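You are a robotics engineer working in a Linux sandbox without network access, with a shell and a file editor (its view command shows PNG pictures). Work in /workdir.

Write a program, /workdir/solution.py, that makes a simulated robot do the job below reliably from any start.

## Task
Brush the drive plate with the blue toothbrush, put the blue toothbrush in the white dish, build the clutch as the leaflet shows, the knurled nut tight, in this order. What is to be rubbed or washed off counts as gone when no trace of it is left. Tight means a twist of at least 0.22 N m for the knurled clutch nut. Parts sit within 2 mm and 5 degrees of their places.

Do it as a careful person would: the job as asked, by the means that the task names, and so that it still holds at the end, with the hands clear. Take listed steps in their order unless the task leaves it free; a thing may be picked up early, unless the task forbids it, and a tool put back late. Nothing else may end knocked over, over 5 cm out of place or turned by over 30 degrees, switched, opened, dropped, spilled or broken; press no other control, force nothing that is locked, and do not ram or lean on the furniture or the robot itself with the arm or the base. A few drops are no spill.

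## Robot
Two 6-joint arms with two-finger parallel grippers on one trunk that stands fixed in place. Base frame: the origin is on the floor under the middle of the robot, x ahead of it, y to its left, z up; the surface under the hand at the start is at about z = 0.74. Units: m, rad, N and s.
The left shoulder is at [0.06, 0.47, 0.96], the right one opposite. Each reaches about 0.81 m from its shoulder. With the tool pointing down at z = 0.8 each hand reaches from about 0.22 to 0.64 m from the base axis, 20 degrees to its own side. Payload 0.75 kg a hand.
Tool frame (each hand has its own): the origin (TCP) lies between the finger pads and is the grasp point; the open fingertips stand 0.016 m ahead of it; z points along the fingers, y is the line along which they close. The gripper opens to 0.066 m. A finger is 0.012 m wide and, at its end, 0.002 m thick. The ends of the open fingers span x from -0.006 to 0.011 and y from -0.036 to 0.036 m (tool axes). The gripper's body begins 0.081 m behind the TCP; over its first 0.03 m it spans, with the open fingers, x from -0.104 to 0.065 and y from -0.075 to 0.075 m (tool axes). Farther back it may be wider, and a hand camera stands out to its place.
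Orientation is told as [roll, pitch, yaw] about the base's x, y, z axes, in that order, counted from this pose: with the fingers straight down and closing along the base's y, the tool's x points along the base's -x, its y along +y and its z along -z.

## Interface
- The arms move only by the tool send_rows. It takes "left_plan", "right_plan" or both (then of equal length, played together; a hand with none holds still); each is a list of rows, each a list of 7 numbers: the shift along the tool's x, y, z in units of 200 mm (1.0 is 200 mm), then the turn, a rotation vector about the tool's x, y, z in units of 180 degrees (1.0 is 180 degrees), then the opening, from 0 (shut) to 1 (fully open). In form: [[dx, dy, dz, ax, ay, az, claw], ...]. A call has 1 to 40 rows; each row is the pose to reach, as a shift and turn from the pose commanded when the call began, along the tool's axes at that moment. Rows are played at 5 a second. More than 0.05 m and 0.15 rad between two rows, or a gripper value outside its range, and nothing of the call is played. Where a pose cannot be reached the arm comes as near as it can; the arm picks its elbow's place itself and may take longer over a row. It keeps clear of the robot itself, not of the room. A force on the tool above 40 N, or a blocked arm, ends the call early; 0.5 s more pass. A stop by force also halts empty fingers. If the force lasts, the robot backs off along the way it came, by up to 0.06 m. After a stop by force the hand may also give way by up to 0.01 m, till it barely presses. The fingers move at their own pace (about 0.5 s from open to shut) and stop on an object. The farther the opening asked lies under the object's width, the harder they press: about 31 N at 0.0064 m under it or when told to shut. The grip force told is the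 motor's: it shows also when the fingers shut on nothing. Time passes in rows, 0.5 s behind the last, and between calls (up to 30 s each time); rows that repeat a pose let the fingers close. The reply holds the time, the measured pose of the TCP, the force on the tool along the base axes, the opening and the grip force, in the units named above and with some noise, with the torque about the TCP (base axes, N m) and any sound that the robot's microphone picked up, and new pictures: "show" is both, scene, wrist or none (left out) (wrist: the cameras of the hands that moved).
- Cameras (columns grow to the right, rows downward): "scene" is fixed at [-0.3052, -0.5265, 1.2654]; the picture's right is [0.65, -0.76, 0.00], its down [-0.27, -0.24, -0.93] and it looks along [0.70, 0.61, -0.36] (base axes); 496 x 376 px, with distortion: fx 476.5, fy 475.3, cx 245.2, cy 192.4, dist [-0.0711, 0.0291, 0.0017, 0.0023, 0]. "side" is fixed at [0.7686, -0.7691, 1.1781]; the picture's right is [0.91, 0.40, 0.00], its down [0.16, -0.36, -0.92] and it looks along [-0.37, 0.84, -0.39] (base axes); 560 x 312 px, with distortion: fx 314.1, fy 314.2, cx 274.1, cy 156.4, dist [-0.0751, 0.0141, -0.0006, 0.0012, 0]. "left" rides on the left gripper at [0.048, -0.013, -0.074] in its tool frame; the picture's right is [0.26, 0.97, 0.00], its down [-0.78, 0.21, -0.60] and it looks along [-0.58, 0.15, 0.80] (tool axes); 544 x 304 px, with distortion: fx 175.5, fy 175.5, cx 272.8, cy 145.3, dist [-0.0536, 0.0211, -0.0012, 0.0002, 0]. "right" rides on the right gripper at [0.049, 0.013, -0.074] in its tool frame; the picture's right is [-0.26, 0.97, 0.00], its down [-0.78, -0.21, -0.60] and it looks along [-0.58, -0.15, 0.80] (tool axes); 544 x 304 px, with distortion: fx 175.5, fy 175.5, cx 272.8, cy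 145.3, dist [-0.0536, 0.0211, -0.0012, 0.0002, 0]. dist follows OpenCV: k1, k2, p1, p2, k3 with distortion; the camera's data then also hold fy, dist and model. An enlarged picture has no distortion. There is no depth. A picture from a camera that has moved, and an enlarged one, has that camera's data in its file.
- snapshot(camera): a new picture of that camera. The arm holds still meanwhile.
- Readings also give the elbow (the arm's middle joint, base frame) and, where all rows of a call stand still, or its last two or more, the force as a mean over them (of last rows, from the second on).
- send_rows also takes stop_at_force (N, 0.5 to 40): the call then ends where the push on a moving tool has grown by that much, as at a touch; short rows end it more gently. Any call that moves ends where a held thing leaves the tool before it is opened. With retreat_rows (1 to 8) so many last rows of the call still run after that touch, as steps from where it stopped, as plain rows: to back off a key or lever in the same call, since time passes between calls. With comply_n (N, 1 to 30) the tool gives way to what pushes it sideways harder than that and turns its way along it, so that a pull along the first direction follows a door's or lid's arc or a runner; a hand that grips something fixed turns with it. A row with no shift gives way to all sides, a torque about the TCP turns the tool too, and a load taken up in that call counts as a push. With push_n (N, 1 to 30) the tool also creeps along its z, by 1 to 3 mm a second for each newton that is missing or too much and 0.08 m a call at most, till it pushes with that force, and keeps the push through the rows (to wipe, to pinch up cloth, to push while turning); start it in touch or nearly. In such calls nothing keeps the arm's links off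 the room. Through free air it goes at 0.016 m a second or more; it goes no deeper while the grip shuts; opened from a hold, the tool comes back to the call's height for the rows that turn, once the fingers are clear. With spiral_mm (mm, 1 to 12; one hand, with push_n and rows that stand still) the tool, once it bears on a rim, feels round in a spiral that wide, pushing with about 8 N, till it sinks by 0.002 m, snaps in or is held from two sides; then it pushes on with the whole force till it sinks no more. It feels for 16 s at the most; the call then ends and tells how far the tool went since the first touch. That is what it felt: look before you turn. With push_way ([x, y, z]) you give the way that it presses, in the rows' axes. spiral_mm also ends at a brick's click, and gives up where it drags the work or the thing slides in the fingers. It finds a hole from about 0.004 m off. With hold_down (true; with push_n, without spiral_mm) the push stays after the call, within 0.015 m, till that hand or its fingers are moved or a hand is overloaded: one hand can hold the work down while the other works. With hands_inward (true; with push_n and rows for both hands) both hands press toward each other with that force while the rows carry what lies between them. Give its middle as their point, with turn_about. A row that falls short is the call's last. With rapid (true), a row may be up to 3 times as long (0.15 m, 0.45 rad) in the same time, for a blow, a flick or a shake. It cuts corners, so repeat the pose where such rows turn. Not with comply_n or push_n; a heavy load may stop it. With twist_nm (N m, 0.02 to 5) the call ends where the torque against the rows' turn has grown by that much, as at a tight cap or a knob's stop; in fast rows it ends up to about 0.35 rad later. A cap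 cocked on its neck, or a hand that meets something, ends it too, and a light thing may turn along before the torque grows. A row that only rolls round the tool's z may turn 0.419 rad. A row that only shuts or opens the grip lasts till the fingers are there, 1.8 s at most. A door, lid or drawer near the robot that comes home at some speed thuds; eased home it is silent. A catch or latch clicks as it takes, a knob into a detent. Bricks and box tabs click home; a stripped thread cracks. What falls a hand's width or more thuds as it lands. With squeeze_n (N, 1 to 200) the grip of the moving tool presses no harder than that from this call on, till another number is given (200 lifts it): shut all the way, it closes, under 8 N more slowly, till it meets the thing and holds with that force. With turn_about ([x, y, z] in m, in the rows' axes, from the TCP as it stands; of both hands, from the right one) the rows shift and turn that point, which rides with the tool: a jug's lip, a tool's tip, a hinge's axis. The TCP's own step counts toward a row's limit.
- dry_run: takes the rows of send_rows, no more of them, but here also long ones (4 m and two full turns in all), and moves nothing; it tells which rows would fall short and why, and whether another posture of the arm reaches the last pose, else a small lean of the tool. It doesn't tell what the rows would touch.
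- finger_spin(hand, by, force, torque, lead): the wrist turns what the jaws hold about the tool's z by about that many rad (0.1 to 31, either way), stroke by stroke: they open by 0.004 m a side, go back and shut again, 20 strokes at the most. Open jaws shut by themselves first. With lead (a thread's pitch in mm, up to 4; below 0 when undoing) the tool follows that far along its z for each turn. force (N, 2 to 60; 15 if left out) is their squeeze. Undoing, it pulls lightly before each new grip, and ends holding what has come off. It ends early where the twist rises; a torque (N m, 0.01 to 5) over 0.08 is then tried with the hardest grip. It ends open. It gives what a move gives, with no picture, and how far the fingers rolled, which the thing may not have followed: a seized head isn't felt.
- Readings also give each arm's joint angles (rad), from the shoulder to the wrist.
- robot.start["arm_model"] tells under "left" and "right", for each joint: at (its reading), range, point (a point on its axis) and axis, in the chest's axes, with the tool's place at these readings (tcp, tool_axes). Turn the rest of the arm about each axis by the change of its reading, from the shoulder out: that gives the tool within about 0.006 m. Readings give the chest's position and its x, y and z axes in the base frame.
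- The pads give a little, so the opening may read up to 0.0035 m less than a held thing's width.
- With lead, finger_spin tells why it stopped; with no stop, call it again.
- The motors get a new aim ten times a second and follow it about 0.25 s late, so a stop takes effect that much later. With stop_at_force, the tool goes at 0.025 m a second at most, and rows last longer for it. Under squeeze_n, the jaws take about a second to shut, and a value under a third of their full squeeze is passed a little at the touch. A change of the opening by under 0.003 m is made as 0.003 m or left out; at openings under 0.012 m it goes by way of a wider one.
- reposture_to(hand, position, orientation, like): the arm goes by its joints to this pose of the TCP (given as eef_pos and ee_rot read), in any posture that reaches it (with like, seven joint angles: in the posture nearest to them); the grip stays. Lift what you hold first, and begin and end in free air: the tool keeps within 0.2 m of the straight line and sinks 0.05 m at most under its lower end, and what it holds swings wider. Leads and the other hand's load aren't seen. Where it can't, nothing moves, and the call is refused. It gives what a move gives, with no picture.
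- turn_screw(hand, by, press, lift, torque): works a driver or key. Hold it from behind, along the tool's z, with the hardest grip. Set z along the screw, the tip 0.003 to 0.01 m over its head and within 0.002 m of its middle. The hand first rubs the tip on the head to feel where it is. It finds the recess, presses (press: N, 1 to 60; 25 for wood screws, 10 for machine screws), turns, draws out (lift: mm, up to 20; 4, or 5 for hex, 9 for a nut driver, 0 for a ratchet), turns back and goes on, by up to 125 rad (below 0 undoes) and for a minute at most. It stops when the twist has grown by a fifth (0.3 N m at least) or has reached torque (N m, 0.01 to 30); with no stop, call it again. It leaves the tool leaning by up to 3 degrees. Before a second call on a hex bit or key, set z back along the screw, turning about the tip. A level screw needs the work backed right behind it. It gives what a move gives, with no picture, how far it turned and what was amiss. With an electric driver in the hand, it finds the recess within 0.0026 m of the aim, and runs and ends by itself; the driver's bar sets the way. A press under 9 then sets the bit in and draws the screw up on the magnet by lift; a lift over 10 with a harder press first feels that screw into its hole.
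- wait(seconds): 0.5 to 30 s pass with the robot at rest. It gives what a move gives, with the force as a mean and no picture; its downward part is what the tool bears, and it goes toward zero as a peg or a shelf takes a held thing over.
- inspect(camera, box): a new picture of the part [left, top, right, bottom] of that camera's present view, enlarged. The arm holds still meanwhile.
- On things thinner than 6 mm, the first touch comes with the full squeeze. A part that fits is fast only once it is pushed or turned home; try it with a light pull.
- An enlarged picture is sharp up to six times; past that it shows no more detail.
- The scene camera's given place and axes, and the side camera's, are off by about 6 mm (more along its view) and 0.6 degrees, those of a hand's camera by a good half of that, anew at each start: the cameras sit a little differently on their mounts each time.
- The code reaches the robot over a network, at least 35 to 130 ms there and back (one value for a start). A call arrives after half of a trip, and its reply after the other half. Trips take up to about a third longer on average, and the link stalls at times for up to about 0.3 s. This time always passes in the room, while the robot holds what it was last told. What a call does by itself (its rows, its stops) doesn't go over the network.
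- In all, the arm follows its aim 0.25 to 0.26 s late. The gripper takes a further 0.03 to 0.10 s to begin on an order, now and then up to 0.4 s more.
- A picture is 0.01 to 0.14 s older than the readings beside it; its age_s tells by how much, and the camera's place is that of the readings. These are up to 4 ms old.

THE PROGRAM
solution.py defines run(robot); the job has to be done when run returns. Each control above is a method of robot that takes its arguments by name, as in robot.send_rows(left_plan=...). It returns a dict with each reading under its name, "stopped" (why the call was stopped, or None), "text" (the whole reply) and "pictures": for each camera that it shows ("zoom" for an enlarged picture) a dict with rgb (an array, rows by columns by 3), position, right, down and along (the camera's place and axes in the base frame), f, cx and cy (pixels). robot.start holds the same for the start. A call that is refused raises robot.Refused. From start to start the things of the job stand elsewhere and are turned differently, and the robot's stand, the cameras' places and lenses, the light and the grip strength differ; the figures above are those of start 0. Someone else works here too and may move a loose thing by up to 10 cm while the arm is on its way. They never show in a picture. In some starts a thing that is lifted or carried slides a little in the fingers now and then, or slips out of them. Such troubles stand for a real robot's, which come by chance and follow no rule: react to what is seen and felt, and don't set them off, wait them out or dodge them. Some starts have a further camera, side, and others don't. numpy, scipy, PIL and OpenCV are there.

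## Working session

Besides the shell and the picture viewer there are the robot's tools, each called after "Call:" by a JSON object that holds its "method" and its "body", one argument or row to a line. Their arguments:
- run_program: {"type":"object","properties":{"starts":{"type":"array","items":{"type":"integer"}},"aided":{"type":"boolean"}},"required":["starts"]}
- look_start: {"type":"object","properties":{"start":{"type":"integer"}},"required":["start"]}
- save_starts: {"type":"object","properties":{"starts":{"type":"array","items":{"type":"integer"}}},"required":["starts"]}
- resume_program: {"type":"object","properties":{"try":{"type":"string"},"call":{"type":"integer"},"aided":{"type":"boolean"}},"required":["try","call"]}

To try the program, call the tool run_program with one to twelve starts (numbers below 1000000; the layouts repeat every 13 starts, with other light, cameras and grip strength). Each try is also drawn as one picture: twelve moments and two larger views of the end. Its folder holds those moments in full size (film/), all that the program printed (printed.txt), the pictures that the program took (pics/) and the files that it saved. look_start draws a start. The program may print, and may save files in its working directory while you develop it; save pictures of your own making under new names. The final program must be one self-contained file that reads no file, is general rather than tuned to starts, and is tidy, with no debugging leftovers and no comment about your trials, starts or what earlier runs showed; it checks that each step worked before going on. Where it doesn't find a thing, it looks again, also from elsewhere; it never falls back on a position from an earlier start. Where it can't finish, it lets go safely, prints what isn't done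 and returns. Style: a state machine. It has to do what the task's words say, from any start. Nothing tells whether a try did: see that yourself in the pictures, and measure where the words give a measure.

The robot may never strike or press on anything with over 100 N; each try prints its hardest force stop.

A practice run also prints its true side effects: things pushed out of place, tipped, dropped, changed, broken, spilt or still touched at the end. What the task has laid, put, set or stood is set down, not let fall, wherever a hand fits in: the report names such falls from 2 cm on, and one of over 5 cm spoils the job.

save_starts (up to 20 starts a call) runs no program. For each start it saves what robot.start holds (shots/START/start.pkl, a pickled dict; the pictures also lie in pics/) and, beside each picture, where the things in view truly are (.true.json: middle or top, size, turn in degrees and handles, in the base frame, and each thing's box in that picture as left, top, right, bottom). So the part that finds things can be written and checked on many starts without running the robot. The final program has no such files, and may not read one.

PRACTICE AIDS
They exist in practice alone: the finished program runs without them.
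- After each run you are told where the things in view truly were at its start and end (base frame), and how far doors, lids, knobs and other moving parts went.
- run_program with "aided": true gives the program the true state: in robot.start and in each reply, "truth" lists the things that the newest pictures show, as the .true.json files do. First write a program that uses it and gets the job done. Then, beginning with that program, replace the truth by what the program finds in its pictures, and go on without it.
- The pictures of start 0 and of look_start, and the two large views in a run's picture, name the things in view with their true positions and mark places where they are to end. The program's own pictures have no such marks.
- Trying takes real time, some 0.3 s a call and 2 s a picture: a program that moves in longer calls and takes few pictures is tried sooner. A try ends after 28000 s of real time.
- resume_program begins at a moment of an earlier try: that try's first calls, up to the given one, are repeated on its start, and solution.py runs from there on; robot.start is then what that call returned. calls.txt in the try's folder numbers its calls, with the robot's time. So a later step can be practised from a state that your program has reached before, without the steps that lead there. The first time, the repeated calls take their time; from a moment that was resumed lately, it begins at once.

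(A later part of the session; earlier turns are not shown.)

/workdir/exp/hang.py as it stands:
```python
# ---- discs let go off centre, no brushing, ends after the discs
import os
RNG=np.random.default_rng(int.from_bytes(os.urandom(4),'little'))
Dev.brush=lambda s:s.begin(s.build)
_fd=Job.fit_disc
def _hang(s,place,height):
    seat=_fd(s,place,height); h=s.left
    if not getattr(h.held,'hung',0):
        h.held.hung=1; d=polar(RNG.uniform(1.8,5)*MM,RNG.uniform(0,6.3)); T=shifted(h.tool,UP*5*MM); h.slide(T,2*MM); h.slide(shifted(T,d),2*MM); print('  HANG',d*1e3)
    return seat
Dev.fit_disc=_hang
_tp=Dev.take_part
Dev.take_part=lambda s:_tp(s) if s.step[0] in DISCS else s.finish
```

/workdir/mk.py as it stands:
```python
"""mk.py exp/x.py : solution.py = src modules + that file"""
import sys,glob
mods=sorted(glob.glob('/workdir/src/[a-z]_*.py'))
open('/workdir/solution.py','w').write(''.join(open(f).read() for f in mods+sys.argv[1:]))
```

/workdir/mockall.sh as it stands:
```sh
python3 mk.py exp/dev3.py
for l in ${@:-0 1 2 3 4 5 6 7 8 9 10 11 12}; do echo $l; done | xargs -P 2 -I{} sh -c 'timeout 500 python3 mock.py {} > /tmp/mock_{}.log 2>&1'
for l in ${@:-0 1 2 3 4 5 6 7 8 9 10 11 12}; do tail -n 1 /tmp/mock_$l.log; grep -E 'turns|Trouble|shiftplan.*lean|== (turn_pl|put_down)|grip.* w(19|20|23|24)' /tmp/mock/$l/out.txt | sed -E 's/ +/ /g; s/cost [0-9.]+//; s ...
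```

```bash
cd /workdir && cat src/k_hand.py src/l_team.py
```

```text
# ----------------------------------------------------------------------------- a hand at work

class Mishap(Exception):
    """A step went wrong in a way that a fresh look may mend."""


class Search:
    """Where an opening may be, given the places at which a part has met its rim."""

    GRID = np.stack(np.meshgrid(*[np.arange(-4, 4.01, 0.2)] * 2), -1) * MM

    def __init__(self, window):
        self.window = window
        self.belief = (1 + np.sum(self.GRID ** 2, -1) / MM ** 2) ** -2.0

    def missed(self, place):
        self.belief *= 1 - 0.85 * np.exp(-np.sum((self.GRID - place) ** 2, -1) / self.window ** 2)

    def best(self):
        chance = cv2.GaussianBlur(self.belief, (0, 0), 0.6 * self.window / (0.2 * MM))
        return np.r_[self.GRID[np.unravel_index(np.argmax(chance), chance.shape)], 0]


PLAIN_SHARE = {PLATE: 0.6, BRUSH: 0.93}       # a fit that finds this much of the outline needs no rival


class Hand(Arm):
    """An arm at work: it looks at things, takes them and sets them down."""

    def __init__(self, robot, name, world):
        super().__init__(robot, name)
        self.world, self.calibration = world, Calibration(self)
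        self.held = None            # the thing in the hand
        self.hold = None            # the grip that was chosen for it
        self.grasp = None           # the tool's pose in that thing's frame, as last seen

    # -- travelling

    def bulk(self):
        """Points on the hand and on what it holds, in the tool frame."""
        points = np.r_[finger_points(max(self.width, self.claw * OPENING)), BODY]
        return np.r_[points, move(inv(self.grasp), self.held.kind.points)] if self.held else points

    def travel(self, T):
        """Go to a pose, as low as is safe but over everything on the way."""
        points = self.bulk()
        poses = [self.tool_at(q) for q in [self.goal] + self.sweep(self.joints_for(T))]
        lifts = np.pad([self.world.lift(move(P, points)) for P in poses], 1, "edge")
        way = [self.raised(P, lifts[k:k + 3].max()) for k, P in enumerate(poses)]
        route = self.line(way[0], 15 * MM) + [self.joints_for(way[0])] * int(lifts[0] > 10 * MM)
        for start, end in zip(way, way[1:]):
            route += self.line(end, 40 * MM, start)
        route += [route[-1]] * int(lifts[-1] > 10 * MM) + self.line(T, 12 * MM, way[-1])
        self.need(self.send(route + route[-1:], learn=length(route[-1] - self.goal)))

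    def need(self, arrived):
        """Raise a mishap if a move was cut short or the held thing has gone."""
        if self.held and (self.width < 0.5 * self.hold.width or self.says("left the tool")):
            lost = self.let_go()
            self.world.drop(lost)
            raise Mishap(f"the {lost.kind.name} slipped out of the hand")
        if not arrived:
            raise Mishap(f"the {self.name} arm was stopped")

    def park(self):
        side = np.sign(self.chain.shoulder[1])
        self.travel(pose(self.chain.shoulder + [0.32 if self.held else 0.24, 0.04 * side, -0.02], leaning(0.15 * side, 0)))

    def view_pose(self, point, distance, turn=0.0, lean=0.0):
        """A pose from which the camera sees a point behind the fingers."""
        home, points = self.bearing(point), self.bulk()
        for farther in (0, 0.03, 0.06):
            for angle in sorted(np.arange(-0.3, 1.1, 0.05), key=lambda angle: abs(angle - lean)):
                R = rot(polar(angle, home - np.pi / 2)) @ leaning(home + turn, 0)
                ray = unit(R @ [-0.3, self.mount[1, 3] * (40 if self.held else -5), 1.0])
                T = pose(point - ray * (distance + farther) - R @ self.mount[:3, 3], R)
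                if self.strain(T) < 4 and self.world.clearance(move(T, points)) >= 20 * MM:
                    return T
        return None

    def view(self, point, distance, turn=0.0, lean=0.0):
        """Go where the camera sees a point; False if there is no such place."""
        self.claw = self.claw if self.held else 1.0
        T = self.view_pose(point, distance, turn, lean)
        if T is not None:
            self.travel(T)
        return T is not None

    # -- looking

    def picture(self, points, margin=0.0, of_held=False):
        """A picture enlarged round points in the room, with the fingers and a brush in them struck out."""
        points = (points[:, None] + polar(margin, spokes(4))).reshape(-1, 3)
        view = self.look(move(inv(self.tool @ self.mount), points))
        mask_fingers(view, self.width, self.mount)
        if self.held and self.held.kind is BRUSH and not of_held:
            mask(view, move(inv(self.grasp @ self.mount), BRUSH.points))
        return view

    def camera(self, view):
        return self.tool_at(view.q) @ self.mount

    def hiders(self, view, thing):
        """What may hide a thing, with its pose in the camera."""
        back = inv(self.camera(view))
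        near = [(other.kind.shape, back @ other.T) for other in self.world.things
                if other is not thing and other.kind.shape.solids
                and length(other.middle - thing.middle) < other.kind.radius + thing.kind.radius + 0.02]
        if self.held and self.held is not thing:
            near.append((self.held.kind.shape, inv(self.grasp @ self.mount)))
        return near

    def learn_mount(self, least):
        """Find how the camera sits on the hand, from the fingers at two openings.
        False if less than that share of their outline shows, or the two pictures disagree."""
        T, sights = inv(self.mount), []
        for width in (0.6 * OPENING, OPENING):
            self.grip(width)
            shape = finger_shape(self.width, self.mount)
            sights.append((self.look(move(T, shape.rows[:, :3]), 0.3), shape))

        def guess(view, shape):
            matches = [view.match(shape, shifted(T, UP * depth), 0.14 * view.f, blur=1.5)
                       for depth in np.arange(-21, 22, 3) * MM]
            return pose(max(matches, key=lambda match: match[0])[1][:3, 3], T[:3, :3])

        fits = max(([refine(shape, start, [(view, np.eye(4), [])], scatter(8 * MM, 0.01), 10, T)
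                     for view, shape in sights] for start in [guess(*sight) for sight in sights]),
                   key=lambda fits: fits[0].share + fits[1].share)
        self.note("mount", *sights[0], fits[0])
        self.note("mount", *sights[1], fits[1])
        if min(fit.share for fit in fits) < least or length((fits[0].T - fits[1].T)[:3, 3]) > 1.8 * MM:
            return False
        for fit in fits:
            self.calibration.add_mount(fit)
        return True

    def seek(self, view, thing, doubt, turn):
        """Fit a thing that may be this far off its pose to a picture."""
        spread = self.calibration.doubt(view, thing.T, thing.spot) + thing.spread(doubt, turn)
        fit = locate(view, thing.kind.shape, inv(self.camera(view)) @ thing.T,
                     spread + scatter(2.5 * MM, DEG) * thing.landmark, self.hiders(view, thing))
        if thing.kind in DISCS and thing.level is None and other_disc(view, thing.kind, fit.T):
            fit.share = 0.0
        return fit

    def credit(self, view, thing, doubt, turn):
        """How much a picture speaks for a thing, and its pose there. A loose fit needs much of the outline in view."""
        fit = self.seek(view, thing, doubt, turn)
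        in_view = 1.0 if thing.level else fit.count / (0.4 * len(thing.kind.shape.rows))
        return min(fit.share, in_view), self.camera(view) @ fit.T

    def hunt(self, view, kind, place):
        """The thing that best fits a wide picture, if one may have fallen round a place."""
        for other in self.world.all(kind):
            if not other.fitted:
                mask(view, move(inv(self.camera(view)), other.points))
        camera = self.camera(view)
        matches = [view.match(kind.shape, inv(camera) @ T, 110, blur=2.0, step=2)
                   for height in np.arange(4, 80, 14) * MM
                   for T, _ in Thing(kind, flat(*place[:2], TABLE + height)).postures(0.0, 0.8)]
        credit, T = max((self.credit(view, Thing(kind, camera @ T, None), 8 * MM, np.pi)
                         for _, T in sorted(matches, key=lambda match: -match[0])[:5]), key=lambda found: found[0])
        return [Thing(kind, T, None)] if credit > 0.5 else []

    def sight(self, thing, doubt, turn, view=None):
        """Look at a thing that may be this far off its pose, and correct the pose.
        A landmark also improves the calibration. False if the thing is not there."""
        calibration = self.calibration
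        view = view or self.picture(thing.points, 3 * doubt + 3 * MM)
        fit = self.seek(view, thing, doubt, turn)
        self.note("sight", view, thing.kind, fit, thing.T)
        if fit.share < 0.5 or fit.count < 20:
            return False
        if thing.landmark:
            if thing.spot not in calibration.spots:
                thing.spot = Spot(self.camera(view) @ fit.T, thing.level)
            calibration.add(view, thing.spot, fit)
            fit = refine(thing.kind.shape, fit.T, [(view, np.eye(4), self.hiders(view, thing))],
                         calibration.doubt(view, thing.spot.T, thing.spot), 2,
                         inv(self.camera(view)) @ thing.spot.T)
        thing.T = self.camera(view) @ fit.T
        if thing.level is not None and not thing.lying:
            thing.T = flat(*(thing.middle - UP * thing.kind.height / 2), yaw_of(thing.T))
        return True

    def recognise(self, thing, aside=0.0, lean=0.0):
        """Look at a thing from close by, in whichever way it may lie; False if it is not there."""
        if not self.view(thing.middle, 0.12 + 0.8 * min(thing.kind.radius, 0.1), aside, lean):
            return False
        doubt, enough = (8 * MM, PLAIN_SHARE.get(thing.kind, 0.8)) if thing.level else (14 * MM, 0.9)
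        turn = np.pi if thing.kind in LANDMARKS and not thing.known else 8 * DEG
        view, thing.spot = self.picture(thing.points, 3 * doubt + 3 * MM), None
        for other in self.world.all(SPRING) if thing.kind is SPRING else []:
            if other is not thing and other.fitted:
                mask(view, move(inv(self.camera(view)), other.points))
        before, best, needed = (thing.T, thing.level), None, 0.0
        for thing.T, thing.level in [before] + thing.postures(self.bearing(thing.middle)):
            share, _ = self.credit(view, thing, doubt, turn)
            if share > max(needed + 0.07 * (thing.level != before[1]), 0.5 if thing.level else 0.7):
                best, needed = (thing.T, thing.level), share + 0.05
                if share > enough:
                    break
        thing.T, thing.level = best or before
        if not (self.sight(thing, doubt, turn, view) and best):
            thing.T, thing.level = before
            return False
        on_table = flat(*thing.T[:2, 3], TABLE, yaw_of(thing.T))
        if thing.level is None and thing.sits_in(on_table):
            thing.T, thing.level = on_table, TABLE
        if thing.rest and not thing.rest.known and thing.level:
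            self.see_rest(view, thing)
        thing.known = True
        return True

    def see_rest(self, view, disc):
        """Find how the rest under a disc is turned."""
        rest, camera = disc.rest, self.camera(view)
        rest.T = flat(*disc.T[:2, 3], disc.T[2, 3] - REST, yaw_of(rest.T))
        fit = locate(view, rest.kind.shape, inv(camera) @ rest.T,
                     scatter(np.array([2, 2, 0.5]) * MM, np.array([0.3, 0.3, 6]) * DEG), self.hiders(view, rest))
        self.note("sight", view, rest.kind, fit, rest.T)
        T = camera @ fit.T if fit.share > 0.5 else rest.T
        rest.T, rest.known = flat(*T[:2, 3], TABLE, yaw_of(T)), True

    def note(self, *what):
        pass

    def calibrate(self, thing, distance):
        """Look at a thing from five sides, to find the errors in the arm's readings."""
        seen, doubt, turn = 0, 15 * MM, 5 * DEG
        for aside, lean, scale in ((0, 0, 1.1), (1.2, 0.3, 1), (-1.2, 0.15, 1), (0, 0.6, 1), (-0.3, 0.1, 0.9)):
            if self.view(thing.middle, distance * scale, aside, lean) and self.sight(thing, doubt, turn):
                seen, doubt, turn = seen + 1, 2 * MM, DEG
        return seen >= 4

    def check_hold(self, loose):
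        """See how the thing lies in the hand; `loose` widens the search for it."""
        kind, G = self.held.kind, self.grasp
        self.held.T = self.tool @ inv(G)
        view = self.picture(self.held.points, 5 * MM * loose + 3 * MM, of_held=True)
        pads = carry(flat(*move(G, TIP), np.arctan2(-G[0, 1], G[1, 1])))
        turns = np.array([0.4, 1.5, 0.3] if kind is BRUSH else [0.4, 1, 2]) * DEG
        spread = pads @ scatter(np.array([1, 0.3, 0.5]) * MM, turns) @ pads.T
        fit, wide = (locate(view, kind.shape, inv(G @ self.mount), spread * scale ** 2, self.hiders(view, self.held))
                     for scale in (loose, 6))
        self.note("hold", view, kind, fit, self.held.T, wide)
        if wide.share > max(fit.share + 0.07, 0.55):
            fit = wide
        if fit.share > 0.42 and fit.count > 12:
            self.grasp = inv(self.mount @ fit.T)

    # -- taking and setting down

    def reach(self, thing, grip):
        """Bring the open fingers down into place for a grip on a thing."""
        self.claw = grip.opening / OPENING
        self.travel(shifted(thing.T @ grip.T, UP * (thing.kind.height + 14 * MM)))
        if not self.sight(thing, 2 * MM, 1.5 * DEG):
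            raise Mishap(f"the {thing.kind.name} is not where it was")
        T = thing.T @ grip.T
        self.need(self.poise(shifted(T, UP * 5 * MM), within=1.0 * MM))
        for attempt in range(5):
            self.need(self.stroke(shifted(T, -UP * 1.2 * MM * grip.flush), 9 * MM, not grip.flush))
            miss = self.miss(T)
            self.note("take", miss)
            if length(miss[:2]) < 1.5 * MM and (grip.flush or abs(miss[2]) < grip.slack):
                break

    def take(self, thing, grip):
        """Come down on a thing, close on it and lift it."""
        self.reach(thing, grip)
        self.grip(0, 6, squeeze_n=200)
        G = inv(thing.T) @ self.tool
        self.note("closed", self.miss(thing.T @ grip.T))
        if not -4 * MM < self.width - grip.width < 2.5 * MM:
            self.release(grip.opening, 30 * MM)
            raise Mishap(f"the fingers missed the {thing.kind.name}")
        self.held, self.hold = thing, grip
        self.grasp = G @ pose((0, (inv(G) @ grip.T)[1, 3], 0))
        self.world.things.remove(thing)
        self.burden(thing.kind.weight)
        self.need(self.slide(self.raised(thing.T @ grip.T, 35 * MM), 6 * MM))
        self.check_hold(2.5)

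    def let_go(self):
        """Give the held thing back to the world, where the hand last had it."""
        thing, self.held = self.held, None
        thing.T, thing.spot, thing.rest, thing.level = self.tool @ inv(self.grasp), None, None, None
        self.world.things.append(thing)
        self.burden(-thing.kind.weight)
        return thing

    def release(self, opening, rise):
        """Open the fingers and draw the hand straight up."""
        if self.held:
            self.let_go()
        self.ease()
        self.grip(opening)
        self.slide(self.raised(self.tool, rise), 6 * MM)

    def held_miss(self, T):
        """By what the held thing is off from a pose."""
        return (self.tool @ inv(self.grasp))[:3, 3] - T[:3, 3]

    def enter(self, gate, depth, window):
        """Peck the held part that deep past a rim that it meets at the pose `gate`; False if it will not go."""
        search, bias = Search(window), np.zeros(3)
        for _ in range(12):
            aim = search.best()
            self.need(self.stroke(shifted(gate, aim + bias - UP * (depth + 2.7 * MM)) @ self.grasp, depth + 8 * MM))
            miss = self.held_miss(gate)
            self.note("peck", miss, aim, bias)
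            if miss[2] < -depth:
                return True
            search.missed(miss[:2])
            bias[:2] = np.clip(bias + 0.5 * (aim - miss), -1.5 * MM, 1.5 * MM)[:2]
        return False

    def settle(self, T):
        """Lower the held part to a pose until it bears; the height by which it stays short."""
        self.need(self.slide(shifted(T, -UP * 1.5 * MM) @ self.grasp, 3 * MM))
        for beyond in (3.5 * MM, 5.5 * MM):
            if self.held_miss(T)[2] > 1.5 * MM:
                self.need(self.slide(shifted(T, -UP * beyond) @ self.grasp, 3 * MM))
        self.note("settle", self.held_miss(T))
        return self.held_miss(T)[2]

    def set_down(self, place):
        """Stand the held thing in a place and let go of it."""
        thing = self.held
        self.travel(shifted(place, UP * 20 * MM) @ self.grasp)
        self.check_hold(1.5)
        low = max(0.0, -move(self.grasp, finger_points(self.width))[:, 2].min())
        self.need(self.poise(shifted(place, UP * (low + 5 * MM)) @ self.grasp, within=1.5 * MM))
        self.need(self.stroke(shifted(place, UP * (low - 0.7 * MM)) @ self.grasp, 8 * MM))
        self.note("set", self.held_miss(place))
        self.release(self.width + 10 * MM, 40 * MM)
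        thing.T = flat(*thing.T[:2, 3], place[2, 3], yaw_of(thing.T) - yaw_of(place)) @ pose(axes=place[:3, :3])
        thing.level = TABLE if tilt_of(place) < DEG else None


# ----------------------------------------------------------------------------- both hands

ROWS = (0.33, 0.5, 0.67)
SCANS = {"left": [(x, y) for y, way in ((0.56, 1), (0.27, -1), (-0.02, 1)) for x in ROWS[::way]],
         "right": [(x, y) for y, way in ((-0.33, 1), (-0.04, -1)) for x in ROWS[::way]]}
FIELD = np.array([[0.11, 0.2, 0], [0.11, -0.2, 0], [-0.11, 0.17, 0], [-0.11, -0.17, 0]])


class Team:
    """Both hands, of which one at a time is out over the table, and their search for things."""

    def __init__(self, robot):
        self.world = World()
        self.planner = Planner(self.world)
        self.left, self.right = self.hands = [Hand(robot, name, self.world) for name in ("left", "right")]
        self.out = self.right

    def use(self, hand):
        if self.out is not hand:
            self.out.park()
            self.out = hand
        return hand

    def scan(self, hand, places=None, shift=(0, 0)):
        """Pictures from high over some places, or else over the hand's whole side of the table."""
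        self.use(hand)
        points = [np.r_[np.add(place[:2], shift), TABLE] for place in (SCANS[hand.name] if places is None else places)]
        return [(hand, hand.picture(point + FIELD)) for point in points
                if hand.view(point, 0.34, -0.8 * hand.bearing(point), 0.15)]

    def take_stock(self, shots):
        """Enter what the pictures show of the things that are still missing; True if none is left."""
        charts = {height: Chart(shots, height) for height in {height for height, _ in STOCK.values()}}
        for kind, (height, _) in STOCK.items():
            missing = kind.count - len(self.world.all(kind))
            for thing in charts[height].things(kind, self.world)[:missing] if missing else []:
                self.world.add(thing)
        self.world.ground = np.vstack([thing.points[:, :2] for thing in self.world.things if thing.kind is not LEAFLET])
        return all(len(self.world.all(kind)) == kind.count for kind in STOCK)

    def guesses(self, kind, shots, near):
        """The things of a kind that pictures may show: those lying flat, then those fallen near a place."""
        for height in {STOCK[kind][0], 4 * MM}:
            for thing in Chart(shots, height).things(kind, self.world)[:2]:
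                thing.level = None if kind is BRUSH else thing.level
                yield thing
        for hand, view in shots if near is not None and kind in LANDMARKS else []:
            yield from hand.hunt(view, kind, near)

    def search(self, kind, hand, near=None):
        """Look for a thing round a place, and then all over the table."""
        other = self.right if hand is self.left else self.left
        rounds = [] if near is None else [(hand, [near], near), (hand, near + polar(0.12, spokes(4)), near)]
        for scanner, places, middle in rounds + [(hand, None, None), (other, None, None)]:
            for thing in self.guesses(kind, self.scan(scanner, places), middle):
                self.world.add(thing)
                if scanner.recognise(thing):
                    return thing
                self.world.things.remove(thing)
        raise Mishap(f"no {kind.name} is to be found")

    def loose(self, kind):
        """The things of a kind that are not on the jig; they are sought if none is known."""
        things = [thing for thing in self.world.all(kind) if not thing.fitted]
        return things or [self.search(kind, self.out)]

    def find(self, hand, thing):
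        """The thing as seen from close by, or the one that is found in its stead."""
        sides = [(0, 0)] if thing.level else [(0, 0), (0.9, 0.3), (-0.9, 0.2)]
        if any(self.use(hand).recognise(thing, *side) for side in sides):
            return thing
        self.world.things.remove(thing)
        try:
            return self.search(thing.kind, hand, thing.middle)
        except Mishap:
            self.world.things.append(thing)
            raise

    def align(self, by_left, by_right):
        """Make both arms agree on a point that they have seen."""
        ways = [np.cross(UP, by_left - hand.chain.shoulder)[:2] * sign for hand, sign in zip(self.hands, (1, -1))]
        angles = np.linalg.solve(np.column_stack(ways), (by_right - by_left)[:2])
        if np.abs(angles).max() > 8 * DEG:
            raise Mishap("the arms do not agree on where the drive plate lies")
        turn, _ = [hand.calibration.swing(angle) for hand, angle in zip(self.hands, angles)]
        for thing in self.world.things:
            thing.T = turn @ thing.T

    def shift(self, thing, user, onward, limit=np.inf):
        """Move a part to where its user can work with it; False if that would cost more than the limit."""
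        plans = {hand: self.planner.shift(hand, thing, user, onward, limit) for hand in self.hands if not hand.held}
        hand = min(plans, key=lambda hand: plans[hand][2])
        if plans[hand][2] >= limit:
            if limit == np.inf:
                raise Mishap(f"the {thing.kind.name} is out of reach")
            return False
        if tilt_of(plans[hand][1]) > LEAN / 2:
            self.find(hand, self.world.one(PLATE))
        thing = self.find(hand, thing)
        grip, place, cost = self.planner.shift(hand, thing, user, onward)
        if cost < np.inf:
            self.take(hand, thing, grip)
            hand.set_down(place)
            thing.moves += 1
        return True

    def take(self, hand, thing, grip):
        self.planner.failed.append(thing.T @ grip.T)
        self.use(hand).take(thing, grip)
        self.planner.failed.pop()

    def put_down(self, hand):
        """Stand the held thing on a free part of the table."""
        spots = self.world.free_spots(hand.held, [hand.chain.shoulder])
        for spot in spots:
            place = self.planner.place_for(hand, [flat(*(spot + UP * MM), yaw) for yaw in HEADINGS], 30 * MM)
            if place is not None:
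                return self.use(hand).set_down(shifted(place, -UP * MM))
        raise Mishap(f"there is no room for the {hand.held.kind.name}")
```

```bash
cd /workdir && cat src/j_plan.py
```

```text
# ----------------------------------------------------------------------------- grips

class Grip:
    """A way to hold a part: the tool's pose in the part's frame, and the openings for it."""

    def __init__(self, T, width, gap, cost=0.0, slack=1 * MM, flush=False):
        self.T, self.width, self.opening = T, width, min(width + 2 * gap, OPENING)
        self.cost = cost
        self.slack = slack          # by how much its height may be off
        self.flush = flush          # the fingertips stand on what the part lies on


def pinch(middle, heading, tilt, low):
    """The tool's pose that has the pads' middle line at a point, and their ends at height low."""
    pad = finger_corners(0.0, 1)[[0, 1, 5, 4]] @ leaning(0, tilt).T
    pad[:, 2] += (lift := low - pad[:, 2].min())
    across = [a[0] + (b[0] - a[0]) * (middle[2] - a[2]) / (b[2] - a[2])
              for a, b in zip(pad, np.roll(pad, -1, 0)) if (a[2] - middle[2]) * (b[2] - middle[2]) < 0]
    return flat(middle[0], middle[1], 0, heading) @ pose((-np.mean(across), 0, lift), leaning(0, tilt))


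TILTS = np.array([0, 10, 18, 25, 30, 35, 40, 45, 50]) * DEG
HEADINGS = spokes(24)

# For the round parts: width, room beside each finger, slack, and the choices of the fingertips'
# height, the height of the hold and their cost.
ROUND_GRIPS = {PLATE: (28.4, 9, 3, [(18, 28, 0)]), COVER: (40, 9, 1.5, [(5, 9, 0)]),
               NUT: (35, 9, 1.5, [(3.5, 9, 0)]), SPRING: (10.4, 8, 1.8, [(11, 17, 0), (15, 19, 1)])}
# For the discs: the inner and outer radius of the wall, at the tabs or teeth and between them.
WALL_GRIPS = {FRICTION: [(30.8, 54.45), (30.8, 49.45)], STEEL: [(26.65, 50), (30.35, 50)]}


def grips_for(thing):
    """All the ways to take a thing as it lies, the best first."""
    if thing.lying and thing.kind is SPRING:
        hold = move(thing.T, UP * 15 * MM) - UP * SPRING.radius
        ground = inv(thing.T) @ flat(*hold, np.arctan2(thing.T[1, 2], thing.T[0, 2]) + np.pi)
        return [Grip(ground @ pinch((0, 0, SPRING.radius), 0, tilt, 1.5 * MM), 10.4 * MM, 8 * MM)
                for tilt in np.arange(35, 60, 5) * DEG]
    return usual_grips(thing.kind)


@cache
def usual_grips(kind):
    if kind is BRUSH:
        grips = [Grip(pinch(BRUSH_HOLD, 0, tilt, 11 * MM), 12 * MM, 10 * MM, tilt ** 2, 1.3 * MM) for tilt in TILTS[:6]]
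    elif kind in DISCS:
        grips = wall_grips(kind)
    else:
        width, gap, slack, holds = ROUND_GRIPS[kind]
        grips = [Grip(pinch((0, 0, hold * MM), heading, tilt, low * MM), width * MM, gap * MM,
                      cost + 2 * tilt ** 2, slack * MM)
                 for low, hold, cost in holds for tilt in TILTS for heading in HEADINGS]
    return sorted(grips, key=lambda grip: grip.cost)


def wall_grips(kind):
    """A disc is too wide for the hand, so it is taken by its wall: one finger goes into its bore.
    The hold is sure only where the fingertips reach below the disc or stand square on the ground.
    At a tooth, only a well slanted finger keeps clear of the jig's stud."""
    below = max(1.2 * MM, 4 * MM - kind.height)
    for index, angle in enumerate(spokes(2 * round(2 * np.pi / kind.shape.period))):
        inner, outer = np.array(WALL_GRIPS[kind][index % 2]) * MM
        middle = polar((inner + outer) / 2, angle, kind.height / 2)
        for heading, tilt in product((angle + np.pi / 2, angle - np.pi / 2), TILTS):
            cost = 3 * (index % 2) + 2 * tilt ** 2 + 1.5 * (inner < 28 * MM and tilt < 33 * DEG)
            yield Grip(pinch(middle, heading, tilt, -below), outer - inner, 5.5 * MM, cost)
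            yield Grip(pinch(middle, heading, tilt, 0), outer - inner, 5.5 * MM,
                       cost + 4 + AWKWARD * min(2.0, tilt / TILTS[1]), flush=True)


BRUSH_HOLD = np.array([67, 0, 17.5]) * MM       # over the bristles, so that they settle flat on the work
BRISTLES = np.array([67, 0, 5.3]) * MM
SCRUBBING = pose(axes=rot([0, -3.2 * DEG, 0])) @ pose(-BRISTLES)    # the brush, from the middle of the bristles
BRISTLE_RIM = np.array([(x, y, 0) for x in (-22, -11, 0, 11, 22) for y in (-6, 6)]) * MM
# The choices for a brush stroke: its radius on the plate, its angle off the wanted one, half its
# length, and the brush's turn from the arm's direction.
STROKES = np.array(list(product((34, 38, 42, 47, 52), (0, -12, 12, -24, 24), (16, 12, 9),
                                range(-135, 136, 15)))) * [MM, DEG, MM, DEG]


class Planner:
    """Chooses grips, places and strokes that the arms can reach and that leave room for the hand."""

    def __init__(self, world):
        self.world = world
        self.failed = []            # poses of the tool at which a taking went wrong

    def cost(self, arm, T, width, rise, thing):
        """The cost of a pose of the tool that is come down on from a height. A stretched arm lands less surely."""
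        cost = arm.strain(T)
        if cost < np.inf:
            cost += 0.3 * arm.strain(shifted(T, UP * rise)) + max(0.0, (arm.chain.stretch(T) - 0.545) / 0.025) ** 2
        if cost < np.inf:
            cost += self.world.crowding(T, width, thing)
        return cost

    def taking(self, arm, thing, grip):
        T = thing.T @ grip.T
        cost = grip.cost + self.cost(arm, T, grip.opening, 30 * MM, thing)
        if cost < np.inf and thing.kind in DISCS:
            tips = np.r_[finger_points(grip.opening, 12 * MM), finger_points(grip.width, 12 * MM)]
            room = self.world.clearance(move(T, tips) + UP * 2.5 * MM * grip.flush, [thing], 3 * MM)
            cost += (2 - room / (1.5 * MM)) ** 2 if room > 0.5 * MM else np.inf
        return cost + sum(2 for other in self.failed if length(step_of(inv(T) @ other) / ALIKE) < 1)

    def taking_later(self, arm, thing):
        """The least cost of taking a thing once the clutch stands on the jig."""
        self.world.things.append(Thing(CLUTCH, self.world.one(JIG).T))
        cost = self.best(arm, thing, lambda grip: (0.0, None))[2]
        self.world.things.pop()
        return cost

    def placing(self, arm, thing, places, rise=30 * MM):
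        """A function that tells for a grip on the thing the least cost of the places, and that place."""
        @cache
        def cost(numbers, width):
            return self.cost(arm, np.reshape(numbers, (4, 4)), width + 5 * MM, rise, thing)

        return cache(lambda grip: min(((cost(tuple((place @ grip.T).round(5).ravel()), grip.width), place)
                                       for place in places), key=lambda option: option[0], default=(np.inf, None)))

    def best(self, arm, thing, placing, limit=np.inf):
        """The best grip on a thing for placing it, the place, and their cost, if that is below the limit."""
        best = None, None, np.inf
        for grip in grips_for(thing):
            if grip.cost >= limit:
                break
            if grip.cost + arm.strain(thing.T @ grip.T) < limit and grip.cost + placing(grip)[0] < limit:
                cost = self.taking(arm, thing, grip) + placing(grip)[0]
                if cost < limit:
                    best, limit = (grip, placing(grip)[1], cost), cost
        return best

    def place_for(self, hand, places, rise):
        """The best of the places for the thing as it lies in the hand; None if none will do."""
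        costs = [self.cost(hand, place @ hand.grasp, hand.width + 5 * MM, rise, hand.held) for place in places]
        return places[int(np.argmin(costs))] if min(costs, default=np.inf) < np.inf else None

    def stands(self, thing, shoulders):
        """The poses in which a thing may be put by. A disc may also lean on the drive plate's rim,
        which leaves room for the fingertips beneath it."""
        stands = [flat(*spot) for spot in self.world.free_spots(thing, shoulders)]
        for plate in self.world.all(PLATE) if thing.kind in DISCS else []:
            for spot in self.world.free_spots(thing, shoulders, plate):
                stands.append(pose(spot + UP * 50 * MM * LEAN, rot(unit(np.cross(plate.middle - spot, UP)) * LEAN)))
        return stands

    def shift(self, hand, thing, user, onward, limit=np.inf):
        """The grip and the place with which a hand best puts a part ready for its user, and their cost.
        onward(part, limit) tells the cost of the work that is to follow."""
        best, period = (None, None, np.inf), thing.kind.shape.period or HEADINGS[1]
        least = self.best(hand, thing, lambda grip: (0.0, None), limit)[2]
        for stand, first in product(self.stands(thing, [hand.chain.shoulder, user.chain.shoulder]),
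                                    np.arange(0, period - 0.01, max(HEADINGS[1], period / 12))):
            if least >= limit:
                break
            places = [stand @ flat(0, 0, 0, yaw) for yaw in spokes(round(2 * np.pi / period), first)]
            self.world.things.remove(thing)
            later = onward(Thing(thing.kind, places[0]), limit - least)
            self.world.things.append(thing)
            if later < limit - least:
                placing = self.placing(hand, thing, [shifted(place, UP * MM) for place in places])
                grip, place, cost = self.best(hand, thing, placing, limit - later)
                if grip:
                    best, limit = (grip, shifted(place, -UP * MM), later + cost), later + cost - 0.1
        return best

    def coaxing(self, hand, disc):
        """The grip, in the jig's frame, whose inner finger stands on the hub within the high side
        of a hanging disc, and draws that side over the hub's edge as it closes; None if there is none."""
        jig = self.world.one(JIG).T
        T, options = inv(jig) @ disc.T, []
        high = -T[:2, 3] - 40 * MM * T[:2, 2]
        for aside, side, tilt in product(np.array([0, -15, 15, -30, 30]) * DEG, (1, -1), TILTS):
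            angle = np.arctan2(high[1], high[0]) + aside
            start = (WALL_GRIPS[disc.kind][0][0] - 3.5) * MM + T[:3, 3] @ polar(1, angle)
            pull, low = min(32 * MM - start, 16 * MM), HUB_TOP + 0.8 * MM
            grip = Grip(pinch(polar(start + pull + 15 * MM, angle, low + MM), angle + side * np.pi / 2, tilt, low),
                        30 * MM, pull, flush=True)
            options.append((self.cost(hand, jig @ grip.T, grip.opening, 30 * MM, disc) + 6 * aside ** 2 + tilt ** 2, grip))
        cost, grip = min(options, key=lambda option: option[0])
        return grip if cost < np.inf else None

    def rubbing(self, hand, plate, grasp):
        """The cost of a brush stroke on each eighth of the plate's place, from the arm's far side on."""
        home = hand.bearing(plate.middle) - yaw_of(plate.T)
        return np.array([self.stroke(hand, plate, home + angle, grasp)[2] for angle in spokes(8, np.pi / 8)])

    def stroke(self, hand, plate, angle, grasp):
        """The tool's pose in the middle of a brush stroke near an angle on the plate, half its length,
        and its cost. Strokes swing about the shoulder, whose lag then tells how hard the bristles bear."""
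        radius, off, half, aside = STROKES.T
        middle = move(plate.T, polar(radius, angle + off, FACE))
        home = np.arctan2(*(middle - hand.chain.shoulder).T[1::-1])
        way = polar(half, home + np.pi / 2)
        points = np.r_[finger_points(14 * MM), move(inv(grasp), BRUSH.points)]

        def from_hub(points):
            """How far from the plate's axis points that ride with the bristles come, in each stroke."""
            passed = ((middle - plate.middle)[:, None] + way[:, None] * [[-1], [0], [1]]) @ [[1], [1j], [0]]
            return np.abs(passed + np.exp(1j * (home + aside))[:, None, None] * (points @ [1, 1j, 0]))

        riding, swept = move(SCRUBBING @ grasp, points), from_hub(BRISTLE_RIM)
        costs = (off / 0.3) ** 2 + (16 * MM - half) / (10 * MM) + (swept.max((1, 2)) - 54 * MM).clip(0) / (12 * MM)
        costs[swept.min((1, 2)) < 20.5 * MM] = np.inf
        costs[from_hub(riding[riding[:, 2] < PLATE.height]).min((1, 2)) < 18 * MM] = np.inf
        ignore, best = [plate] + self.world.all(BRUSH), (None, 0.0, AWKWARD)
        for k in np.argsort(costs):
            if costs[k] >= best[2]:
                break
            T = flat(*middle[k], home[k] + aside[k]) @ SCRUBBING @ grasp
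            cost = costs[k] + hand.strain(T)
            if cost < best[2]:
                passed = np.vstack([move(T, points) + side * way[k] for side in (-1, 1)] + [move(T, BODY)])
                if self.world.clearance(passed + UP * 5 * MM, ignore) > 8 * MM:
                    best = T, half[k], cost
        return best

    def turns(self, hand, nut):
        """The grip on the nut that allows the longest turns, and the yaws from and to which it turns."""
        home, options = hand.bearing(nut.middle), []
        for tilt in TILTS:
            grasp, ends = pinch((0, 0, 9 * MM), 0, tilt, 3.5 * MM), []
            for way in (5 * DEG, -5 * DEG):
                yaw = home
                while abs(yaw - home) < 2.3 and self.cost(hand, flat(*nut.T[:3, 3], yaw + way) @ grasp,
                                                          NUT_OPENING, 10 * MM, nut) < 6:
                    yaw += way
                ends.append(yaw)
            options.append((ends[0] - ends[1] - tilt, grasp, *ends))
        return max(options, key=lambda option: option[0])[1:]


ALIKE = np.repeat([10 * MM, 0.3], 3)        # poses that differ by less count as the same
NUT_OPENING = 46 * MM
LEAN = 4.3 * DEG            # of a disc that lies on the drive plate's rim
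```

```bash
cd /workdir && python3 mk.py exp/dev3.py && ./mockall.sh 2>&1 | grep -E '^[0-9]+ time|Trouble'
```

```text
(no output)
```

```bash
cd /workdir && cat mockall.sh; cat mock.py; ./mockall.sh 1 2>&1 | tail -20
```

```text
python3 mk.py exp/dev3.py
for l in ${@:-0 1 2 3 4 5 6 7 8 9 10 11 12}; do echo $l; done | xargs -P 2 -I{} sh -c 'timeout 500 python3 mock.py {} > /tmp/mock_{}.log 2>&1'
for l in ${@:-0 1 2 3 4 5 6 7 8 9 10 11 12}; do tail -n 1 /tmp/mock_$l.log; grep -E 'turns|Trouble|shiftplan.*lean|== (turn_pl|put_down)|grip.* w(19|20|23|24)' /tmp/mock/$l/out.txt | sed -E 's/ +/ /g; s/cost [0-9.]+//; s/ (grip|shiftplan)//; s/s0\././g' | uniq | tr '\n' ';' | cut -c1-560; grep -oE ' cost [0-9.inf]+' /tmp/mock/$l/out.txt | awk '{printf "%s ",$2}'; echo; done
"""kinematic stand-in (blank pictures, faked detection): python3 mock.py layout"""
import sys,pickle,json,os,copy,numpy as np,cv2
from scipy.spatial.transform import Rotation as Ro
FD=np.diag([-1.,1,-1])
JIGS={0:(.52,.22),1:(.62,.07),2:(.47,.17),3:(.57,.12),4:(.47,.17),5:(.52,.22),6:(.47,.12),7:(.52,.12),8:(.52,.12),9:(.52,.12),10:(.47,.12),11:(.52,.17),12:(.52,.22)}
HIDDEN={3:[(.709,.148),(.648,.402),(.598,.463)]}
class Refused(Exception): pass
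def frames():
    f=sys._getframe()
    while f: yield f; f=f.f_back
class Mock:
    Refused=Refused
    def __init__(s,lay):
        s.start=pickle.load(open(f'/workdir/shots/{lay}/start.pkl','rb')); th={}
        for c in s.start['pictures']:
            for t in json.load(open(f'/workdir/shots/{lay}/pics/000_{c}.true.json'))['things']: th[(t['name'],str(t.get('centre')))]=t
        s.truth=list(th.values()); s.r={k:v for k,v in s.start.items() if k!='pictures'}; s.T={}; s.M={}; s.calls=0; s.pics=0
        for h in('left','right'):
            T=np.eye(4); T[:3,3]=s.r[h+'_eef_pos']; T[:3,:3]=Ro.from_euler('xyz',s.r[h+'_ee_rot']).as_matrix()@FD; s.T[h]=T
            p=s.start['pictures'][h]; C=np.eye(4); C[:3,3]=p['position']; C[:3,:3]=np.c_[p['right'],p['down'],p['along']]; s.M[h]=np.linalg.inv(T)@C
    def reply(s,**k):
        for h,T in s.T.items(): s.r[h+'_eef_pos']=T[:3,3].copy(); s.r[h+'_ee_rot']=Ro.from_matrix(T[:3,:3]@FD).as_euler('xyz')
        s.calls+=1; s.r['time']+=.15; s.r['text']=''; s.r['stopped']=None; return dict(s.r,**k)
    def send_rows(s,left_plan=None,right_plan=None,**o):
        for h,plan in(('left',left_plan),('right',right_plan)):
            if plan is None: continue
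            assert 1<=len(plan)<=40; last=np.eye(4)
            for row in plan:
                D=np.eye(4); D[:3,3]=np.array(row[:3])*.2; D[:3,:3]=Ro.from_rotvec(np.array(row[3:6])*np.pi).as_matrix(); d=np.linalg.inv(last)@D; last=D
                rv=Ro.from_matrix(d[:3,:3]).as_rotvec(); a=np.linalg.norm(rv); t=np.linalg.norm(d[:3,3]); k=3 if o.get('rapid') else 1
                if t>.05*k or not 0<=row[6]<=1 or (a>.15*k and not(a<.419 and np.linalg.norm(rv[:2])<1e-3 and t<1e-3)): raise Refused('row %.3f %s'%(t,rv))
            s.T[h]=s.T[h]@last; s.r[h+'_width']=row[6]*.066 if row[6]>0 else s.closed(h); n=len(plan)
        s.r['time']+=.2*n+.5; r=s.reply()
        for f in frames():
            if f.f_code.co_name=='rub' and 'lag' in f.f_locals and f.f_locals['height']<0 and 'sides' in f.f_locals and f.f_locals['rubbed']<.55:
                a=-.007/.6; R=Ro.from_rotvec([0,0,a]).as_matrix(); c=np.array([.06,-.47,0]); r['right_eef_pos']=c+R@(r['right_eef_pos']-c); r['right_ee_rot']=Ro.from_matrix(R@s.T['right'][:3,:3]@FD).as_euler('xyz')
            if f.f_code.co_name=='tighten' and 'twist_nm' in o and f.f_locals['self'].turned>37: r['text']='the torque grew; commanded pose is now'
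        return r
    def closed(s,h):
        for f in frames():
            if f.f_code.co_name=='take' and 'grip' in f.f_locals: s.__dict__[h]=f.f_locals['grip'].width
        return s.__dict__[h]
    def wait(s,seconds): s.r['time']+=seconds; return s.reply()
    def pic(s,cam,box=None):
        p=dict(s.start['pictures'][cam]); s.pics+=1
        if cam in s.T:
            C=s.T[cam]@s.M[cam]; p.update(position=C[:3,3],right=C[:3,0],down=C[:3,1],along=C[:3,2],rgb=np.full_like(p['rgb'],90))
        if box is not None:
            z=p['rgb'].shape[1]/(box[2]-box[0]); p.update(f=p['f']*z,cx=(p['cx']-box[0])*z,cy=(p['cy']-box[1])*z)
        return p
    def snapshot(s,camera): return s.reply(pictures={camera:s.pic(camera)})
    def inspect(s,camera,box): return s.reply(pictures={'zoom':s.pic(camera,box)})
def fakes(G,m,lay):
    globals().update({k:v for k,v in G.items() if k not in('print','run','__name__')})
    def fake(view,shape,T,spread,others=()):
        f=Fit(T,.9,1000,np.eye(6)*1e6); f.score=.5; return f
    class FakeChart:
        def __init__(s,*a): pass
        def things(s,kind,world):
            out=[]
            if kind is JIG: out=[Thing(JIG,flat(*JIGS[lay],TABLE))]
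            if kind is LEAFLET: out=[Thing(LEAFLET,flat(JIGS[lay][0]+.19,JIGS[lay][1],TABLE)@pose(axes=rot([0,.436,0])))]
            for t in m.truth:
                if t['name']==NAMES.get(kind):
                    c=t.get('centre',t.get('top')); z=TABLE+REST*(kind in DISCS); th=Thing(kind,flat(c[0],c[1],z,t['yaw']*DEG+(np.pi/2 if kind is DISH else 0)),z); out.append(th)
                    if kind in DISCS: th.rest=Thing(DISC_REST,flat(c[0],c[1],TABLE,t['yaw']*DEG))
            if kind is SPRING: out+=[Thing(SPRING,flat(*p,TABLE)) for p in HIDDEN.get(lay,[]) if all(length(t.T[:2,3]-p)>.02 for t in out)]
            if kind is SPRING: out+=[Thing(SPRING,flat(.3+.05*k,.6,TABLE)) for k in range(7-len(out))]
            return [t for t in out if world.vacancy(kind,t.T[:2,3])>0]
    G['locate']=fake; G['other_disc']=lambda *a:False; G['Chart']=FakeChart; G['browning']=lambda v,T:np.zeros(16); G['refine']=lambda shape,T,*a,**k:fake(0,0,T,0); G['BaseHand'].learn_mount=lambda s,l:True; G['Hand'].keep=lambda *a,**k:None
    init=Arm.__init__
    def still(s,*a): init(s,*a); s.lag*=0
    Arm.__init__=still; Arm.learn=lambda s,t:None; Arm.burden=lambda s,w:None
if __name__=='__main__':
    lay=int(sys.argv[1]); src=open('/workdir/solution.py').read(); d=f'/tmp/mock/{lay}'; os.makedirs(d,exist_ok=True); os.chdir(d); G={}; exec(compile(src,'/workdir/solution.py','exec'),G)
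    m=Mock(lay); fakes(G,m,lay); G['run'](m); print(lay,'time %.0f'%m.r['time'],'calls',m.calls,'pics',m.pics,open('out.txt').read().strip().split('\n')[-1])
bash: line 381: ./mockall.sh: Permission denied
```

```bash
cd /workdir && chmod +x *.sh; ./mockall.sh 2>&1 | grep -E '^[0-9]+ time|Trouble' | cut -c1-200
```

```text
0 time 1310 calls 560 pics 155 The job is done.
1 time 1573 calls 686 pics 170 The job is done.
2 time 1349 calls 574 pics 159 The job is done.
3 time 1508 calls 630 pics 170 The job is done.
4 time 1282 calls 556 pics 155 The job is done.
5 time 1389 calls 583 pics 161 The job is done.
6 time 1276 calls 557 pics 155 The job is done.
7 time 1375 calls 580 pics 161 The job is done.
8 time 1363 calls 577 pics 161 The job is done.
9 time 1436 calls 600 pics 166 The job is done.
10 time 1244 calls 548 pics 155 The job is done.
11 time 1389 calls 584 pics 161 The job is done.
12 time 1341 calls 575 pics 159 The job is done.
```

```bash
cd /workdir && cp -r src bak/src_ctx16a && python3 mk.py exp/dev3.py exp/hang.py
```

```text
(no output)
```

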